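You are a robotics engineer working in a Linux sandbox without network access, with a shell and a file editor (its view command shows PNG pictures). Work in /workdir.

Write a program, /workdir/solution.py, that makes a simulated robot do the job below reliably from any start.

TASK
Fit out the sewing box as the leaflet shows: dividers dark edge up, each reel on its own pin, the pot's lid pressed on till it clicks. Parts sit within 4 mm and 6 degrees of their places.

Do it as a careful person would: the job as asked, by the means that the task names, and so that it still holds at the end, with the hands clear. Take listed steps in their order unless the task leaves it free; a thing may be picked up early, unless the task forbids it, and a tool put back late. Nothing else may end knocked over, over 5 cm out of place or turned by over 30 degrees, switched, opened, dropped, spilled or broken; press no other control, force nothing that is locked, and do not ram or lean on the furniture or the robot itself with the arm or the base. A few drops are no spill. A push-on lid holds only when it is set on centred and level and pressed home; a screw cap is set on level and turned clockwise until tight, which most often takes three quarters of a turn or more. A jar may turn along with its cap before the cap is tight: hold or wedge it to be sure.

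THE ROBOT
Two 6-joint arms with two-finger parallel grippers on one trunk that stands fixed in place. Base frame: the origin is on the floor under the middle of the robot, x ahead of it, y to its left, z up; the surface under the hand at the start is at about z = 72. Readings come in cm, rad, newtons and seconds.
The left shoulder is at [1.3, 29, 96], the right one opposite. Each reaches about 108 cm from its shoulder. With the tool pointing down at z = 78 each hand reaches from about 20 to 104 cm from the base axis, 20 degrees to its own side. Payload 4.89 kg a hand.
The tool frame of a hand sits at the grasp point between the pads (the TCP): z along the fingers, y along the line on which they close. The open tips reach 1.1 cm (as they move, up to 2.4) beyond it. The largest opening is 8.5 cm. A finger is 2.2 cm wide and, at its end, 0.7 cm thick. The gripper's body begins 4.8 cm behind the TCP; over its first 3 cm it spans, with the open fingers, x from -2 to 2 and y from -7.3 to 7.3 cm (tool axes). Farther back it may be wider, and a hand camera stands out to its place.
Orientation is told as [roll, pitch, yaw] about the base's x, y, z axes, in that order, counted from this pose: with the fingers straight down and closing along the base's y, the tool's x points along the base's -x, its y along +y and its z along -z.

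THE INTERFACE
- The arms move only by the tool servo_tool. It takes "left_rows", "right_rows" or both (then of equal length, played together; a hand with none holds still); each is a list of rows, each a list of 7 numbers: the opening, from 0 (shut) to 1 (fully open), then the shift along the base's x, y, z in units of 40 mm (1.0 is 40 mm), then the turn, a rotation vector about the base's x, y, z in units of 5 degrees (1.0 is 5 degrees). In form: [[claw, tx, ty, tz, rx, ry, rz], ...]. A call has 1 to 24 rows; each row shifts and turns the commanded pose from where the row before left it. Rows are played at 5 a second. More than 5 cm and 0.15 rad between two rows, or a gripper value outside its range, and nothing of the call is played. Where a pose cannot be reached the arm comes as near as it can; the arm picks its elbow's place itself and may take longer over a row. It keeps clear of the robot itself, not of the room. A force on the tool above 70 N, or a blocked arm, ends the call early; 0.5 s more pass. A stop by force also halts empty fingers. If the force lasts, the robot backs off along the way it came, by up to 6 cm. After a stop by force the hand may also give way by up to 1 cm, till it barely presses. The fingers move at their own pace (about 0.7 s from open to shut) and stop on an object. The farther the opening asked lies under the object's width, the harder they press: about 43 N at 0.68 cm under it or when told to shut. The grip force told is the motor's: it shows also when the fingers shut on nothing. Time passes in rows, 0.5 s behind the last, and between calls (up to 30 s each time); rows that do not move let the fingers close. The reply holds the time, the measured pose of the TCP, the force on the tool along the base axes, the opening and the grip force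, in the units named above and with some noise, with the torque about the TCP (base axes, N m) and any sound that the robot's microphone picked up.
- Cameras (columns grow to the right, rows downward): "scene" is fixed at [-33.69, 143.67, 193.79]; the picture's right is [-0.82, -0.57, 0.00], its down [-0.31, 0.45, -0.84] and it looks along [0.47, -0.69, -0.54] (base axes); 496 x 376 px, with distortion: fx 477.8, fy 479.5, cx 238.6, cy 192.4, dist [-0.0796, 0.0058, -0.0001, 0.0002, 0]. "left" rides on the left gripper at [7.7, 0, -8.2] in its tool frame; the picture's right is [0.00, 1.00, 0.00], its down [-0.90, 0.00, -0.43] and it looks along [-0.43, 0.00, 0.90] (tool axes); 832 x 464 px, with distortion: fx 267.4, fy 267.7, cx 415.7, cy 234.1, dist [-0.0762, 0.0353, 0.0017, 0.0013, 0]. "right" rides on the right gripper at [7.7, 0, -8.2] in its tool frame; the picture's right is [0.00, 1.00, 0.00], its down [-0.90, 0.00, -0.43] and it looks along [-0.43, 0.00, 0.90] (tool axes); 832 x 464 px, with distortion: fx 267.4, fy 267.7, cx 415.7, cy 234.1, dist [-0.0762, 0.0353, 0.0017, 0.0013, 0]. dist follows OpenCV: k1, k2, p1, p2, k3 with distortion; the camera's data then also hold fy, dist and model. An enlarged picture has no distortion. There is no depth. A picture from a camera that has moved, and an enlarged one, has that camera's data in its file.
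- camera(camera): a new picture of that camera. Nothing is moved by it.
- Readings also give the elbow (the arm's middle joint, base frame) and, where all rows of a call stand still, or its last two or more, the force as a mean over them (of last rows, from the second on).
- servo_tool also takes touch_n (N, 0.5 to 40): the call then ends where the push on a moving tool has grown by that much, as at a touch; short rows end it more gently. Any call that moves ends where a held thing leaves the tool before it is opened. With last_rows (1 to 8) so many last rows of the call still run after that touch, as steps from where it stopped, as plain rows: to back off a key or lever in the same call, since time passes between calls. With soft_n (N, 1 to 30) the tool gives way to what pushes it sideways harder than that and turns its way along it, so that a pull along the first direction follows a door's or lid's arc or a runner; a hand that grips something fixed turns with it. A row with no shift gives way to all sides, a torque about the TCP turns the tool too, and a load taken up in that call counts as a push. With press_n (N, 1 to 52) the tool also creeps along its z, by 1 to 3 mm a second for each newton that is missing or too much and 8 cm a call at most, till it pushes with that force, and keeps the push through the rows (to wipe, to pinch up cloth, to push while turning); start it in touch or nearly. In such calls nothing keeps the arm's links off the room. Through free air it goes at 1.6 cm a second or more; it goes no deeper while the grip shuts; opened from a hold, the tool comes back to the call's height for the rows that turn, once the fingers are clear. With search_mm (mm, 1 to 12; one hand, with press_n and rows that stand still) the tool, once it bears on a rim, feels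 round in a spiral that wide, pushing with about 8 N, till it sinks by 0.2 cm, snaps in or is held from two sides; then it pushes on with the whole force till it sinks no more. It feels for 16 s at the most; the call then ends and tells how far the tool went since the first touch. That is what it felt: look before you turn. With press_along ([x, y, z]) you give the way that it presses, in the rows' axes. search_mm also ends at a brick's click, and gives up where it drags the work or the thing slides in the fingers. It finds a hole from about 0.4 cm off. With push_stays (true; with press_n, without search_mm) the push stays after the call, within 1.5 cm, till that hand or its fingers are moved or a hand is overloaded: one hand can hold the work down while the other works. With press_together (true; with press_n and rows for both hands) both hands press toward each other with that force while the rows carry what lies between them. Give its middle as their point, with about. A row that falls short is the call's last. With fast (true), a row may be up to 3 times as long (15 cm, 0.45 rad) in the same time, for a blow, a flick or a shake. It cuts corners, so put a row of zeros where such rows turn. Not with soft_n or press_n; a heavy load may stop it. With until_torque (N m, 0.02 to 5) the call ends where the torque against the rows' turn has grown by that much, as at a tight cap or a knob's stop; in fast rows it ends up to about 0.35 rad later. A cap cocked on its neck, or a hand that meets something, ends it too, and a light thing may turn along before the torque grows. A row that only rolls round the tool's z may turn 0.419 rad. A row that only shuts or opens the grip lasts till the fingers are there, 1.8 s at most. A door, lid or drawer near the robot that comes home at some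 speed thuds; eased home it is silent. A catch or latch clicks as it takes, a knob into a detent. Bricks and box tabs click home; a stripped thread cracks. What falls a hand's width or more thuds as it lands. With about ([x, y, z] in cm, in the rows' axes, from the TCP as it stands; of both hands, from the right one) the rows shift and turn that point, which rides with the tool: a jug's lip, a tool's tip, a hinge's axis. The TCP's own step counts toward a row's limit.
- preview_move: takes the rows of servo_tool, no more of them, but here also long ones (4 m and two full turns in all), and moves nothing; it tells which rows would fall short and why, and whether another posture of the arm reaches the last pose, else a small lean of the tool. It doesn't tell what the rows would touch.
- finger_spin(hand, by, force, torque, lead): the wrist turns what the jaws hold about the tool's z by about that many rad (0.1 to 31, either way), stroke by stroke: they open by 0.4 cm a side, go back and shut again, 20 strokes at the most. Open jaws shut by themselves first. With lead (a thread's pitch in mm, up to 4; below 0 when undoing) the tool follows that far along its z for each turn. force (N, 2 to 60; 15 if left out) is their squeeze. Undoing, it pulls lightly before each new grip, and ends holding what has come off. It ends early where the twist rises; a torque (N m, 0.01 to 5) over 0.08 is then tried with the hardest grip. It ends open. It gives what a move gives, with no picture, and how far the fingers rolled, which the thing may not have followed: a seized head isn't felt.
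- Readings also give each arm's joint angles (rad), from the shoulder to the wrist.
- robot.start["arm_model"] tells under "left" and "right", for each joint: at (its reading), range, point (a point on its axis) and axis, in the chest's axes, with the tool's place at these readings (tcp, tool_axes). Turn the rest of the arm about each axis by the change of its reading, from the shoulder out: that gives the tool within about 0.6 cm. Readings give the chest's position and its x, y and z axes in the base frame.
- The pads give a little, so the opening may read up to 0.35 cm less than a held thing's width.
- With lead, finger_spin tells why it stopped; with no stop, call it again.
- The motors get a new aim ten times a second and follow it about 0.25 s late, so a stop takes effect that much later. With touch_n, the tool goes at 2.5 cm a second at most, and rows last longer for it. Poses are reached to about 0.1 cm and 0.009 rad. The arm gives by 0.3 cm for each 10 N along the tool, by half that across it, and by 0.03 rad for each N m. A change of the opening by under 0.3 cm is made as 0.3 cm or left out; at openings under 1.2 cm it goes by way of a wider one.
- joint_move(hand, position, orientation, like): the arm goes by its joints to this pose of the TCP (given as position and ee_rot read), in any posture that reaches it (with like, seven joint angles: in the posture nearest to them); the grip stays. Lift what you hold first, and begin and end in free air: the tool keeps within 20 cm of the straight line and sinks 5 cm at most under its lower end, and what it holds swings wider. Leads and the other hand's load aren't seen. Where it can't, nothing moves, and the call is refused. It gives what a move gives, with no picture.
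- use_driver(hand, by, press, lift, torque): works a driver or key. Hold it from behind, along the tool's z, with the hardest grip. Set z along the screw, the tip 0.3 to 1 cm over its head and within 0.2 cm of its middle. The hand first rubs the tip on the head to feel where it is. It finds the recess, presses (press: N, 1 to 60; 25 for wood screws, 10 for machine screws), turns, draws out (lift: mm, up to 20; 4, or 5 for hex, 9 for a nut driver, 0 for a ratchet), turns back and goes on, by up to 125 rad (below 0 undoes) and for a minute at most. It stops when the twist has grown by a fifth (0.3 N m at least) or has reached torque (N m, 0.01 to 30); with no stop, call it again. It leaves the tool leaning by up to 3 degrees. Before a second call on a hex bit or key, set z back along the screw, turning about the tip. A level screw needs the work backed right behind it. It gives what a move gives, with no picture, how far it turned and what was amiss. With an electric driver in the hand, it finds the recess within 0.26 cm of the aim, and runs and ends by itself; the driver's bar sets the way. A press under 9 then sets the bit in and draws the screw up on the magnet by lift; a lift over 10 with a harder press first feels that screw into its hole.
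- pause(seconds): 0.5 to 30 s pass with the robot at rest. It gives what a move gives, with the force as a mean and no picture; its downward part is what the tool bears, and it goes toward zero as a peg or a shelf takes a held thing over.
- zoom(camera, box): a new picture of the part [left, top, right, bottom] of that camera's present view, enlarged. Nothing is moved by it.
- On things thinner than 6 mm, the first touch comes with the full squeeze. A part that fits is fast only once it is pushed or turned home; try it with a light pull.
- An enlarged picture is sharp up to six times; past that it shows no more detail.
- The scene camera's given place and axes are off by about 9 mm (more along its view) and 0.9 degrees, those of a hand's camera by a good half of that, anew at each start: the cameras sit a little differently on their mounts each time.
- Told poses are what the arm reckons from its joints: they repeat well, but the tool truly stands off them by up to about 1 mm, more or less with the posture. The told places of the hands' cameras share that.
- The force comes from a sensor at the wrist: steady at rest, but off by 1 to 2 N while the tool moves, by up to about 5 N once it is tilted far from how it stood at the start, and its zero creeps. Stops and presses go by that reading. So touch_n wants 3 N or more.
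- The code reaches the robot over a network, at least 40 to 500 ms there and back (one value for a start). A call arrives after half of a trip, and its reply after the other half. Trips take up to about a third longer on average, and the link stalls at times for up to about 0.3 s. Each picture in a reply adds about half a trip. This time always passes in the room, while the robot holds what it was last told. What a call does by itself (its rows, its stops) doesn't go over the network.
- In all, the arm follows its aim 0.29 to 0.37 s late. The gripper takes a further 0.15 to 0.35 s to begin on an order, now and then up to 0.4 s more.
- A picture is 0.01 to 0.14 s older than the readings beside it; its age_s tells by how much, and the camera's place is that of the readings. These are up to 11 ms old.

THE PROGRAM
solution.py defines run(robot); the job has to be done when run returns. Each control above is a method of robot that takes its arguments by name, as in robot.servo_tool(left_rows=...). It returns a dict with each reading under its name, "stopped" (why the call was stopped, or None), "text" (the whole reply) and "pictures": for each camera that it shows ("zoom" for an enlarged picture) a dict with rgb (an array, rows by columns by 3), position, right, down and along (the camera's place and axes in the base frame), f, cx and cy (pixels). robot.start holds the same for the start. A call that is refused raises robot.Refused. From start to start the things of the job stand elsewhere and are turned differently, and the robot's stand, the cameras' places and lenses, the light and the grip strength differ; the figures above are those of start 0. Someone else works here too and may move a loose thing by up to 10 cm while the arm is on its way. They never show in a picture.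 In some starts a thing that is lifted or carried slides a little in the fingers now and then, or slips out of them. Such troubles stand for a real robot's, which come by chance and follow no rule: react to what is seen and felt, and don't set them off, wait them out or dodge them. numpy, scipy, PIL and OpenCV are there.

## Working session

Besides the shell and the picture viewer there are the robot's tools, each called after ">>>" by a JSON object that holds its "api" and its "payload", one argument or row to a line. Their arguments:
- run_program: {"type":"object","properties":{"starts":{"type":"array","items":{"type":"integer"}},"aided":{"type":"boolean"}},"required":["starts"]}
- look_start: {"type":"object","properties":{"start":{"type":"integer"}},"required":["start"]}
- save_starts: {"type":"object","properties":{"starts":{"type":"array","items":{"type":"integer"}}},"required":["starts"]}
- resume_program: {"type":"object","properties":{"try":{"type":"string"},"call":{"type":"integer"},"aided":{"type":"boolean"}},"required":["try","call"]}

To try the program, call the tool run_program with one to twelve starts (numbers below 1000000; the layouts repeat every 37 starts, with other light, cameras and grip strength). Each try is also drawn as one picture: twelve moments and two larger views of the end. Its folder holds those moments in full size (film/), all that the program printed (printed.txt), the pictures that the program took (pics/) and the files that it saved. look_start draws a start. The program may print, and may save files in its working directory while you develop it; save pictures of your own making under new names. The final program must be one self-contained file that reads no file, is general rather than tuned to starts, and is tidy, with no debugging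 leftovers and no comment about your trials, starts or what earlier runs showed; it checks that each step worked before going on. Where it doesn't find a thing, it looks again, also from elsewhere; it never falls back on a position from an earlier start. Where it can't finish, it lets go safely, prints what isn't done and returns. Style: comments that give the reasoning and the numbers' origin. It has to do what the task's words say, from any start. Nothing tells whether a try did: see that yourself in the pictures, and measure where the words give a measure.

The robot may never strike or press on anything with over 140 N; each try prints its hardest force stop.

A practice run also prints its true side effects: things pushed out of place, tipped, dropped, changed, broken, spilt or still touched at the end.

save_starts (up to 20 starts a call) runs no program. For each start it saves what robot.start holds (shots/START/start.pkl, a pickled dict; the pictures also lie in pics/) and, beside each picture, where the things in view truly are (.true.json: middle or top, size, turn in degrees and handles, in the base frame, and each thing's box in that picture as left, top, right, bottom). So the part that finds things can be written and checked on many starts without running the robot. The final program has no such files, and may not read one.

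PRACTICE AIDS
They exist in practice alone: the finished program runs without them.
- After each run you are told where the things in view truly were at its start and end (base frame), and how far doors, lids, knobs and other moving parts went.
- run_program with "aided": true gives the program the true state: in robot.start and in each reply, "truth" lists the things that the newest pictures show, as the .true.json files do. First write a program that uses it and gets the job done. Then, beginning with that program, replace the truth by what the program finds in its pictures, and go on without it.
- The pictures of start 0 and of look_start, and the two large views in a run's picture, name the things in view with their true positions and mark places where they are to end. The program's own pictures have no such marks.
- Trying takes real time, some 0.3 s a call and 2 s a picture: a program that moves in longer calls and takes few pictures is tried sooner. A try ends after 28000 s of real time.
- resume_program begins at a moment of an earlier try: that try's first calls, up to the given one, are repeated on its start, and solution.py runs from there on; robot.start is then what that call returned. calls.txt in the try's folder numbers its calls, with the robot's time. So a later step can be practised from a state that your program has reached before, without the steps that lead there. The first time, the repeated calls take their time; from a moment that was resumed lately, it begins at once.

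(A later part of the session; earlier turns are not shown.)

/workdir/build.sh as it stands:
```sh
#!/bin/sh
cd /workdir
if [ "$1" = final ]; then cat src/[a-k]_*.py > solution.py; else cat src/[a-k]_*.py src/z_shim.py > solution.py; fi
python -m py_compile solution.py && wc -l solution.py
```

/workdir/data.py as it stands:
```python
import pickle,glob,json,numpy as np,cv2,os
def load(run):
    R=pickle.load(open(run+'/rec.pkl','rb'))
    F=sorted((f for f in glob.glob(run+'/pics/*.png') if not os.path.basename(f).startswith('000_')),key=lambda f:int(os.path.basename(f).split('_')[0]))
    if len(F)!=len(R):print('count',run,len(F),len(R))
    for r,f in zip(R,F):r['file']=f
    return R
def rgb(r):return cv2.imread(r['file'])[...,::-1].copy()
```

```bash
cd /workdir && ./build.sh final && cat lg.sh sm.sh sv.sh && cat exp_tumble.py && cat src/z_shim.py && ls runs | tail -12 && cat runs/025_start9/printed.txt | tail -30
```

```text
1756 solution.py
#!/bin/sh
# lg.sh run from to
sed -n "/$2/,/$3/p" /workdir/runs/$1/log.txt | sed -E 's/ +/ /g; s/\[ /[/g; s/ \]/]/g; s/-?0\. /0 /g; s/-?0\.\]/0]/g; s/([[ -])0\./\1./g; s/\{.force.: ([0-9]+), .pace.: [0-9.]+\}/f\1/; s/^ [0-9]+ //'
#!/bin/sh
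for r in /workdir/runs/$1*; do echo ${r##*_} $(grep -E "fit_part|line_up|wiggle|recover" $r/log.txt | awk '/fit_part/{printf " %s",substr($4,1,3)} /line_up/{printf "|"} /wiggle/{printf "~"} /recover/{printf "R"}' | tr ' ' '\n' | grep -vE '^...\|$'); done
grep -H '!' /workdir/runs/$1*/log.txt | grep -v 'heard: snap' | sed -E 's/ +/ /g; s/.*runs.[0-9]+_//; s/.log.txt//' | cut -c1-160
#!/bin/sh
for r in /workdir/runs/$1*; do echo "== ${r##*/}"; grep -E "fit_part|! |fallen \(|fallen F|picked|hand_over|lay_down|cpu" $r/log.txt | grep -v 'heard: \(thud\|snap\)' | sed -E 's/ +/ /g; s/\[ /[/g; s/ \]/]/g; s/-?0\. /0 /g; s/([[ -])0\./\1./g; s/^ [0-9]+ //; s/[()'"'"',]//g' | cut -c1-${2:-130}; done

def _work(self):
    """dev: set parts down in odd attitudes, then record the search's pictures"""
    self.find_box(); rng = np.random.default_rng(int(abs(self.hands[0].lens['f'] * 1000)))
    part = self.part = self.parts[K]
    for n in range(N):
        try:
            self.find(part, n > 0); self.take(part); hand = self.hand
            src = self.source[:3, 3]
            hand.go(at_height(hand.T, hand.table + 16))
            for _ in range(30):
                p = apply(self.box, (rng.uniform(17, 33), rng.uniform(-7, -3), 0)) if n % 2 == 0 else apply(self.box, (rng.uniform(-5, 25), rng.uniform(-20, -15), 0))
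                g = tool_pose((*p[:2], hand.table + (13.5 if n % 2 == 0 else 9)), self.forward + rng.uniform(-1.5, 1.5), rad(rng.uniform(40, 60)))
                if self.travel(at_height(g, hand.table + 16), g): break
            hand.go(g); self.held = None; hand.jaws(part.kind.width + 1.5); hand.play([STILL] * 5); hand.go(shifted(hand.T, UP * 5))
            part.last = p; _log('! TUMBLED')
        except Trouble as e:
            print(e); self.recover(part)
            if 'sight' in str(e): return
    with suppress(Trouble): self.find(part, True)
Job.work = _work
_find = Job.find
def _find1(self, part, upset):
    if not upset: return _find(self, part, upset)
    self.survey(part.last, 0, 15); self.salvage(part, part.last)
    if part.pose is None: raise Trouble('not in sight')
Job.find = _find1


# ---- DEV SHIM
import sys, pickle, inspect, time as _time
np.set_printoptions(precision=2, suppress=True, linewidth=200)
_REC = []; _LOG = open('log.txt', 'w'); _S = dict(t=0, depth=0, truth=None, calls=0, job=None)
def _log(*a): print('%5.0f c%-4d' % (_S['t'], _S['calls']) + '  ' * _S['depth'], *a, file=_LOG, flush=True)
def _p(T): return '%s%s' % (T[:3, 3].round(2), np.degrees(Rotation.from_matrix(T[:3, :3]).as_euler('xyz')).round(1))
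class _Robot:
    def __init__(s, r): s.r = r; s.start = r.start; s.Refused = r.Refused
    def __getattr__(s, n):
        def f(**k):
            _S['calls'] += 1
            r = getattr(s.r, n)(**k); _S['t'] = r.get('time', _S['t']); _S['reply'] = r
            for l in r['text'].splitlines():
                if l.startswith('heard') or 'out of reach' in l: _log('!', l[:200])
                elif 'fall short' in l: _log('preview', l[:150])
            if r.get('stopped') and 'as much as' not in r['stopped']: _log('! STOP', r['stopped'])
            return r
        return f
def _wrap(cls, name, after=None, before=True):
    f = getattr(cls, name)
    def g(s, *a, **k):
        if before: _log(name, *[x.name for x in a if hasattr(x, 'name')])
        _S['depth'] += before
        try: r = f(s, *a, **k)
        except Trouble as e:
            if not getattr(e, 'told', 0): _log('! TROUBLE', e); e.told = 1
            raise
        finally: _S['depth'] -= before
        if after: after(s, r, *a, **k)
        return r
    setattr(cls, name, g)
def _look(h, v, *a, **k):
    r = _S['reply']; j = _S['job']; part = getattr(j, 'part', None)
    tag = [f.function for f in inspect.stack(0) if f.function not in ('g', '_look', '<listcomp>')][0]
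    _REC.append(dict(tag=tag, part=part and part.name, hand=h.name, T=h.T, opening=h.opening, truth=r.get('truth'), corr=h.correction, gains=h.gains, table=h.table, box=j.box, held=j.held, call=_S['calls'],
        parts={p.name: (p.seat, p.pose, p.fitted) for p in j.parts}, pic={k: x for k, x in r['pictures']['zoom'].items() if k != 'rgb'}))
    _log('look', len(_REC) - 1, tag)
def _state(h):
    j = _S['job']
    return 'F%s M%s op %.2f ' % (h.force, h.torque, h.opening) + (_p(inverse(j.box @ j.part.seat) @ h.T @ j.held) if j.held is not None else 'z %.2f' % (h.T[2, 3] - h.table))
_fit, _track = fit, track
def fit(views, shape, start, *a, **k):
    T, s = _fit(views, shape, start, *a, **k)
    if sys._getframe(1).f_code.co_name != 'track' and 'locate_fallen' not in [sys._getframe(i).f_code.co_name for i in (2, 3)]: _log('fit', 'box' if shape.radius > 13 else 'part', '%.2f' % s, _p(inverse(start) @ T))
    return T, s
def track(views, kind, start, *a, **k):
    q, T = _track(views, kind, start, *a, **k)
    if not any(f.function.startswith('locate') for f in inspect.stack(0)[1:4]): _log('track', 'box' if kind.shape.radius > 13 else 'part', '%.2f' % q, _p(inverse(start) @ T))
    return q, T
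def _loc(f):
    def locate(views, kind, *a, **k):
        F = sorted(f(views, kind, *a, **k), key=lambda s: -s[0])
        if F and F[0][0] > .4 or kind.shape.radius > 13: _log('locate', next((p.name for p in _S['job'].parts if p.kind is kind), 'box'), *['%.2f%s' % (q, T[:3, 3].round(1)) for q, T in F[:4] if q > .35])
        return F
    return locate
locate, locate_box, locate_fallen = _loc(locate), _loc(locate_box), _loc(locate_fallen)
_wrap(Hand, 'look', _look, False)
_wrap(Hand, 'feel', lambda h, r, *a, **k: _log('feel', r, k, _state(h)), False)
_wrap(Hand, 'settle', lambda h, r, *a, **k: _log('settle', _state(h)), False)
_wrap(Hand, 'jaws', lambda h, r, *a, **k: _log('jaws', a, _state(h)), False)
_wrap(Job, 'calibrate', lambda j, r, *a: _log('calibrated', j.hand.name, _p(j.hand.correction), 'box', _p(j.box), j.hand.gains))
_wrap(Job, 'measure_held', lambda j, r, *a, **k: _log('held', _p(j.held), _state(j.hand)), False)
_wrap(Job, 'approach', lambda j, r, *a, **k: _log('plan', j.hand.name, _p(r)), False)
for _n in 'find_box survey take line_up lower lower_lid square_up lower_divider check_seats press_lid recover fit_part inspect salvage lay_down release_at hand_over'.split():
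    if hasattr(Job, _n): _wrap(Job, _n)
def _err(part, T):
    ts = [t for t in _S['reply'].get('truth') or [] if part.name.split()[-2 if ' ' in part.name else 0] in t['name'].split()]
    t = min(ts, key=lambda t: norm(t['centre'] - apply(T, part.kind.shape.middle)), default=None)
    return 'tilt %.0f ' % np.degrees(tilt_of(T)) + ('true tilt %s err %s' % (t['tilt'], apply(T, part.kind.shape.middle) - t['centre']) if t else '')
_wrap(Job, 'find_fallen', lambda j, r, part, *a: _log('fallen', r is not None and (_p(inverse(j.box) @ r), _err(part, r))))
_wrap(Job, 'pick_up', lambda j, r, *a: _log('picked', r and (_p(r.tool), 'w %.2f lean %.0f flat %s cost %.2f' % (r.width, np.degrees(r.lean), r.flat, r.cost))))
_wrap(Job, '__init__', lambda j, r, *a: _S.update(job=j), False)
_run = run
def run(robot):
    t0 = _time.process_time()
    try: _run(_Robot(robot))
    finally: pickle.dump(_REC, open('rec.pkl', 'wb')); _log('cpu', _time.process_time() - t0)
024_start40
024_start41
024_start42
024_start43
024_start44
024_start45
024_start46
024_start47
025_start3
025_start5
025_start7
025_start9
the right arm was stopped: stopped in row 1 (right hand): the force on the tool passed its limit at 70 N (the readings are from after the stop); the commanded pose is now the measured one
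it could not be stood up
Not fitted: back long divider, front long divider, left short divider, right short divider, red reel, orange reel, yellow reel, green reel, blue reel, purple reel, pincushion, button pot, thimble, lid.
```

```bash
cd /workdir && cat dev.py p2.py p3.py sh2.py; ls runs/025_start9 runs/025_start9/pics | head -30
```

```text
import glob
for f in sorted(glob.glob('/workdir/src/[a-k]_*.py')):exec(compile(open(f).read(),f,'exec'))
from data import *
import time,sys
from scipy.optimize import least_squares
np.set_printoptions(precision=3,suppress=True,linewidth=170)
def mkview(r,corr=np.eye(4),gains=np.ones(3)):
    p=dict(r['pic']);p['rgb']=rgb(r)
    if 'dist' in p:
        K=np.array([[p['f'],0,p['cx']],[0,p['fy'],p['cy']],[0,0,1]]);K2=K.copy();K2[1,1]=p['f']
        p['rgb']=cv2.undistort(p['rgb'],K,np.array(p['dist']),None,K2)
    v=View(p,corr,gains,r['T'],r['opening']);v.raw=p['rgb'];v.rec=r;return v
def tp(t):return pose([*t['centre'][:2],t['foot_top_z'][0]],UP*rad(t['yaw']))
def truth(r,name):return [tp(t) for t in r['truth'] if t['name']==name]
def draw(v,things,others=(),k=1,crop=None):
    im=cv2.resize(v.raw,None,fx=k,fy=k,interpolation=cv2.INTER_CUBIC);allp=[]
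    for i,(sh,T) in enumerate(things):
        P,n,m,w=v.match(sh,T,list(others)+[t for j,t in enumerate(things) if j!=i],.08)[:4]
        for p,e in zip(v.project(P),m):
            q=((p+.5)*k-.5);allp.append(q)
            cv2.circle(im,tuple(int(x) for x in np.round(q*8)),8,(0,255,0) if abs(e)<.04 else (255,0,255),-1,cv2.LINE_AA,3)
    if crop and allp:
        a=np.array(allp);c=(a.min(0)+a.max(0))/2;s=crop/(np.ptp(a,axis=0).max()*1.3+10)
        im=cv2.warpAffine(im,np.array([[s,0,crop/2-s*c[0]],[0,s,crop/2-s*c[1]]]),(crop,crop))
    return im[::-1,::-1].copy()
def save(ims,cols=2,name='a'):
    h=max(i.shape[0] for i in ims);w=max(i.shape[1] for i in ims)
    W=np.zeros((h*((len(ims)+cols-1)//cols),w*cols,3),np.uint8)
    for k,i in enumerate(ims):W[h*(k//cols):h*(k//cols)+i.shape[0],w*(k%cols):w*(k%cols)+i.shape[1]]=i
    cv2.imwrite(f'/workdir/pics/{name}.png',W[...,::-1])
class Dims:
    def __init__(s,sh):
        s.sh=sh;s.rows={};s.sid=np.concatenate([[i]*len(q.edges) for i,q in enumerate(sh.solids)]).astype(int);s.cnt=np.zeros((len(sh.edges),2))
    def add(s,v,T,others=(),reach=.12):
        P,N,M,W,I=v.match(s.sh,T,others,reach);N=N@T[:3,:3];P=apply(inverse(T),P)
        for p,n,m,i in zip(P,N,M,I):
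            s.cnt[i]+=[1,abs(m)<.05]
            if not np.isfinite(m):continue
            e=s.sh.edges[i];so=s.sh.solids[s.sid[i]];r=np.zeros(6)
            if len(so.planes)==6:
                for q in(e[6:9],e[9:12]):
                    k=abs(q).argmax();r[2*k+(q[k]>0)]=n[k]
            else:
                c=so.corners.mean(0);rd=(p-c)*[1,1,0];rd/=norm(rd);z0,z1=so.corners[:,2].min(),so.corners[:,2].max();t=np.clip((p[2]-z0)/(z1-z0),0,1)
                r[:2]=n[:2];r[2]=(1-t)*(n@rd);r[3]=t*(n@rd)
                if e[11]:r[4+(e[11]>0)]=n[2]
            s.rows.setdefault(s.sid[i],[]).append([*r,m])
    def show(s):
        for i,r in sorted(s.rows.items()):
            r=np.array(r);x=least_squares(lambda x:np.r_[r[:,:6]@x+r[:,6],x*.7],np.zeros(6),loss='cauchy',f_scale=.03).x
            so=s.sh.solids[i];c=so.corners;k=s.cnt[s.sid==i].sum(0)
            if len(so.planes)==6:base=np.c_[c.min(0),c.max(0)].ravel()
            else:m=c.mean(0);base=np.r_[m[:2],norm((c[0]-m)[:2]),norm((c[-1]-m)[:2]),c[0,2],c[-1,2]]
            print(i,'B' if len(so.planes)==6 else 'R',(base+x).round(2),len(r),round(k[1]/k[0],2))

PARTS={p.name:p for p in leaflet()}
def rv(r):return mkview(r,r['corr'],r['gains'])
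TN={'pincushion':'pincushion block','thimble':'brass thimble','lid':'button pot lid'}
def tname(n):return TN.get(n,n.split(' ',1)[1] if 'divider' in n else n.replace('reel','cotton reel'))
def scene(r,but=None):
    th=[(BOX.shape,r['box'])] if r['box'] is not None else []
    for n,(seat,X,F) in r['parts'].items():
        sh=PARTS[n].kind.shape
        if n==but:continue
        if n==r['part'] and r['held'] is not None:th.append((sh,r['T']@r['held']))
        elif F is not None:th.append((sh,r['box']@F))
        elif X is not None:th.append((sh,X))
    return th
def label(im,t):im=im.copy();cv2.putText(im,str(t),(3,16),0,.55,(0,0,0),3);cv2.putText(im,str(t),(3,16),0,.55,(255,255,255),1);return im
from dev import *
for run,name,sets in (('020_start1','button pot',(90,93,96,99,108,111)),('020_start2','button pot',(96,)),('020_start18','button pot',(84,90)),('019_start18','button pot',(83,)),('020_start1','thimble',(152,127,133))):
    R=load('runs/'+run)
    for i in sets:
        rs=R[i:i+3];vs=[rv(r) for r in rs];t=[t for t in rs[0]['truth'] if t['name']==tname(name)][0];k=PARTS[name].kind
        oth=scene(rs[0],name);c=np.array(t['centre'])
        q,T=best_of(locate_fallen(vs,k,c+(1,1,0),16 if i in(152,127) else 5,oth))
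        print(run,i,'%.2f'%q,apply(T,k.shape.middle)-c,'tilt %.0f'%np.degrees(tilt_of(T)),t['tilt'],T[:3,2].round(1))
from dev import *
R=load('runs/022_start30');name='button pot';k=POT;ims=[]
idx=[i for i,r in enumerate(R) if r['tag']=='look_round' and r['part']==name and r['call']<1480]
for i in idx[::3]:
    rs=R[i:i+3];vs=[rv(r) for r in rs];ts=[t for r in rs for t in r['truth'] if t['name']==tname(name)]
    if not ts: print(i,'not in view');continue
    c=np.array(ts[0]['centre']);oth=scene(rs[0],name)
    # aim point of the views
    A=sum(np.eye(3)-np.outer(d,d) for v in vs for d in [v.camera[:3,:3]@[0,-np.sin(rad(14)),np.cos(rad(14))]]);b=sum((np.eye(3)-np.outer(d,d))@v.eye for v in vs for d in [v.camera[:3,:3]@[0,-np.sin(rad(14)),np.cos(rad(14))]]);p=np.linalg.solve(A,b)
    if norm(p-vs[0].eye)<28: continue
    sp=list(colour_spots(vs,'blue button',p,16,oth))
    print(i,(c-p).round(0),[int(v.frames(c[None])[0]) for v in vs],[round(norm(s-c)) for s in sp[:7]])
from dev import *
ims=[]
for a in sys.argv[1:]:
    if '_' in a: R=load('runs/'+a);continue
    r=R[int(a.rstrip('r'))];v=rv(r);im=v.raw[::-1,::-1] if a[-1]=='r' else draw(v,scene(r))
    ims.append(label(cv2.resize(im,None,fx=640/im.shape[1],fy=640/im.shape[1],interpolation=cv2.INTER_AREA),f"{a} {r['tag']} {r['part']}"))
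save(ims)
runs/025_start9:
calls.txt
film.png
log.txt
printed.txt
rec.pkl
solution.pyls: cannot access 'runs/025_start9/pics': No such file or directory
```

```bash
cd /workdir && grep -n "STOP" runs/025_start9/log.txt | cut -c1-120; ./lg.sh 025_start9 TUMBLED cpu | grep -v "look [0-9]" | cut -c1-170 | head -120
```

```text
94:  226 c95         ! STOP stopped in row 11 (right hand): the force on the tool passed its limit at 93 N (the readings
96:  226 c96         ! STOP stopped in row 1 (right hand): the force on the tool passed its limit at 70 N (the readings 
c59 ! TUMBLED
c59 survey
c65 locate lid .94[69.4 -43.7 72.5] .53[69.6 -43.8 72.]
c65 locate thimble .91[62.4 -46.2 72.5] .64[62.5 -46.3 72.]
c65 locate button pot .80[63.5 -37.7 72.5] .62[63.7 -37.6 72.] .43[63.1 -37.8 72.5]
c65 locate blue reel .80[69.6 -34.5 72.5] .79[69.6 -34.5 72.5] .64[69.8 -34.4 72.] .63[69.8 -34.4 72.]
c65 locate yellow reel .80[76. -46.3 72.5] .66[76.4 -46.4 72.]
c65 locate orange reel .83[69.6 -28.7 72.5] .63[69.8 -28.5 72.]
c65 salvage pincushion
c65 find_fallen pincushion
c74 locate pincushion .78[47.8 -48.6 74.2] .73[47.8 -48.6 74.2] .53[47.9 -49.2 74.2]
c83 fit part .67 [.12 .02 0][-.1 -.8 2.4]
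c83 locate pincushion .61[47.8 -48.7 74.3] .56[47.8 -48.6 74.3]
c83 fallen ('[39.37 -19.53 2.27][123.6 -88.9 161.2]', 'tilt 91 true tilt 90 err [.1 .04 -.06]')
c83 pick_up pincushion
c85 settle F[.9 -.3 1.4] M[.02 .05 -.05] op 7.13 z 10.94
c86 feel False {'pace': .4} F[.5 .2 1.7] M[-.02 -.02 -.01] op 7.13 z 4.36
c87 feel False f4 F[.9 .7 1.3] M[-.12 .06 .01] op 7.13 z 3.48
c88 jaws (np.float64(3.9999999999999996),) F[1.2 .7 2.3] M[-.05 .13 -.02] op 6.21 z 3.49
c90 picked ('[51.46 -47.72 75.44][-180 -20 -165.7]', 'w 6.27 lean 65 flat False cost .37')
c90 lay_down pincushion
c92 release_at pincushion
c94 feel False {'pace': .4} F[4.3 -.3 -.8] M[.03 .19 .54] op 6.21 [-12.81 -31.28 .19][0 -5.5 -120.5]
c95 ! STOP stopped in row 11 (right hand): the force on the tool passed its limit at 93 N (the readings are from after the stop); the commanded pose is now the measured o
c95 feel True f4 F[4.7 .6 2.4] M[-.2 .32 .54] op 6.21 [-13. -31.66 -.73][0 -7.1 -121.3]
c96 ! STOP stopped in row 1 (right hand): the force on the tool passed its limit at 70 N (the readings are from after the stop); the commanded pose is now the measured on
c96 ! TROUBLE the right arm was stopped: stopped in row 1 (right hand): the force on the tool passed its limit at 70 N (the readings are from after the stop); the command
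c96 recover pincushion
c97 jaws (6.76,) F[4.9 -.2 .2] M[-.02 .23 .59] op 6.81 z 4.14
c98 survey
c104 locate button pot .79[63.4 -37.7 72.5] .55[63.3 -37.7 72.] .49[62.9 -37.7 72.]
c104 locate pincushion .81[49.3 -33.6 72.] .79[49.3 -33.6 72.] .52[49.2 -33.6 72.4] .51[49. -33.7 72.5]
c104 salvage pincushion
c104 find_fallen pincushion
c113 fit part .83 [0 .01 -.01][-.1 -.1 -.3]
c113 locate pincushion .80[49.3 -33.6 72.]
c113 fallen ('[24.28 -18.12 -.01][-.1 -.1 149.2]', 'tilt 0 true tilt 0 err [.01 .02 -.01]')
c113 take pincushion
c115 plan right [0 0 4.8][180 0 180]
c116 track part .95 [.06 .04 -.05][0 0 .1]
c117 settle F[.9 .2 .8] M[-.06 .13 0] op 7.41 z 10.01
c118 feel False f5 F[.9 .6 .6] M[-.1 .13 0] op 7.41 z 4.85
c119 track part .78 [-.02 0 -.05][0 0 -.1]
c120 jaws (5.6000000000000005,) F[.7 .2 .6] M[-.06 .09 .01] op 6.21 z 4.87
c126 jaws (7.7,) F[2.5 .4 -2.4] M[-.03 -.12 -.01] op 7.73 z 13.48
c128 ! TUMBLED
c128 survey
c134 locate lid .95[69.4 -43.7 72.5] .61[69.6 -43.9 72.]
c134 locate button pot .84[63.6 -37.9 72.5] .57[63.8 -38. 72.]
c134 locate orange reel .53[69.6 -28.7 72.5] .52[69.6 -28.7 72.5] .50[69.8 -28.7 72.] .48[69.8 -28.7 72.]
c134 salvage pincushion
c134 find_fallen pincushion
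c143 locate pincushion .70[68.1 -33.4 74.7] .69[68.1 -33.4 74.7] .49[68.3 -33.3 74.5] .47[68.2 -33.3 74.8]
c152 fit part .72 [.08 .07 -.02][.3 -1.4 -.2]
c152 locate pincushion .67[68.1 -33.4 74.8] .50[68.3 -33.2 75.]
c152 fallen ('[23.94 .67 2.78][-84. -89.5 137.4]', 'tilt 90 true tilt 90 err [.08 -.01 -.02]')
c152 pick_up pincushion
c157 settle F[.5 .2 -.2] M[-.07 .08 -.04] op 6.99 z 10.99
c158 feel True {'pace': .4} F[.2 -.5 .2] M[.02 -.02 0] op 6.99 z 6.31
c159 picked None
c159 find_fallen pincushion
c168 fit part .67 [0 0 .03][-.2 -.3 -.5]
c168 locate pincushion .70[68.1 -33.4 74.8] .65[68.1 -33.4 74.8] .36[68.3 -33. 75.4]
c168 fallen ('[23.93 .64 2.78][122.2 -89.4 -68.9]', 'tilt 90 true tilt 90 err [.05 .01 -.04]')
c168 pick_up pincushion
c171 settle F[.7 -.8 .8] M[.08 .12 -.01] op 6.39 z 11.01
c172 feel True {'pace': .4} F[.2 -.5 1.4] M[.07 .05 0] op 6.39 z 6.63
c173 picked None
c173 find_fallen pincushion
c182 fit part .67 [.03 .03 0][.1 .3 1.3]
c182 locate pincushion .68[68.1 -33.4 74.8] .56[68. -33.5 74.8]
c182 fallen ('[23.93 .63 2.79][95.8 -89.4 -42.3]', 'tilt 90 true tilt 90 err [.04 0 -.01]')
c182 pick_up pincushion
c187 settle F[.5 -.6 -.4] M[.04 .08 -.02] op 7.13 z 10.97
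c188 feel True {'pace': .4} F[.2 -.3 .1] M[-.02 -.01 0] op 7.13 z 6.28
c189 picked None
c189 find_fallen pincushion
c198 fit part .71 [0 .03 0][-.1 .1 1.4]
c198 locate pincushion .73[68.1 -33.4 74.8] .52[68. -33.5 75.]
c198 fallen ('[23.94 .62 2.81][90.2 -89.3 -36.7]', 'tilt 90 true tilt 90 err [.02 -.01 .01]')
c198 pick_up pincushion
c202 settle F[.8 -.2 .8] M[0 .11 -.02] op 6.39 z 11.03
c203 feel True {'pace': .4} F[-.2 .4 1.7] M[-.08 .06 -.05] op 6.39 z 6.65
c204 picked None
c204 find_fallen pincushion
c213 fit part .67 [-.04 .04 -.03][-.3 -.2 .6]
c213 locate pincushion .51[68. -33.5 74.8] .47[68.3 -33.1 75.1]
c213 fallen ('[23.93 .67 2.77][150.1 -89.8 -96.8]', 'tilt 90 true tilt 90 err [.08 .01 -.04]')
c213 pick_up pincushion
c218 settle F[.3 -.6 .2] M[.06 .05 -.01] op 6.99 z 11.03
c219 feel True {'pace': .4} F[.4 -.6 1.3] M[.05 .06 -.05] op 6.99 z 6.34
c220 picked None
c220 find_fallen pincushion
c229 fit part .70 [.02 -.03 .02][0 .1 .3]
c229 locate pincushion .71[68.1 -33.4 74.8] .61[68.1 -33.3 74.7] .43[68.3 -33.1 75.3]
c229 fallen ('[23.93 .65 2.78][-95.8 -89.4 149.1]', 'tilt 90 true tilt 90 err [.06 .01 -.02]')
c229 pick_up pincushion
c234 settle F[1.3 .2 0] M[-.05 .19 -.03] op 6.39 z 11.01
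c235 feel True {'pace': .4} F[1.4 -.1 .7] M[0 .2 -.02] op 6.39 z 6.68
c236 picked None
c236 find_fallen pincushion
c245 fit part .68 [.03 0 .01][.2 .1 .3]
c245 locate pincushion .72[68.1 -33.4 74.8] .61[68. -33.4 74.8]
c245 fallen ('[23.95 .62 2.79][88.2 -89.6 -34.7]', 'tilt 90 true tilt 90 err [.02 -.02 -.01]')
c245 pick_up pincushion
c250 settle F[.8 -.6 -.4] M[.06 .11 -.03] op 6.99 z 11.01
c251 feel True {'pace': .4} F[.3 -.6 1.3] M[.02 .06 -.04] op 6.99 z 6.27
c252 picked None
c252 find_fallen pincushion
c261 fit part .67 [.01 .07 0][-.2 0 1.2]
c261 locate pincushion .53[68.2 -33.2 75.2] .50[68. -33.5 74.9]
c261 fallen ('[23.9 .65 2.8][-90.2 -89.2 143.5]', 'tilt 90 true tilt 90 err [.06 .04 0]')
c261 pick_up pincushion
c264 settle F[.6 -.2 -.1] M[0 .1 0] op 6.39 z 11.04
c265 feel True {'pace': .4} F[.3 -.3 1.2] M[.03 .07 -.01] op 6.39 z 6.67
c266 picked None
c266 find_fallen pincushion
c275 fit part .64 [-.01 0 0][0 .1 0]
c275 locate pincushion .56[68. -33.4 74.9] .43[68.4 -33. 75.2] .42[68.3 -33.1 75.3]
c275 fallen ('[23.9 .66 2.79][-81.5 -89.3 134.8]', 'tilt 90 true tilt 90 err [.07 .03 -.01]')
```

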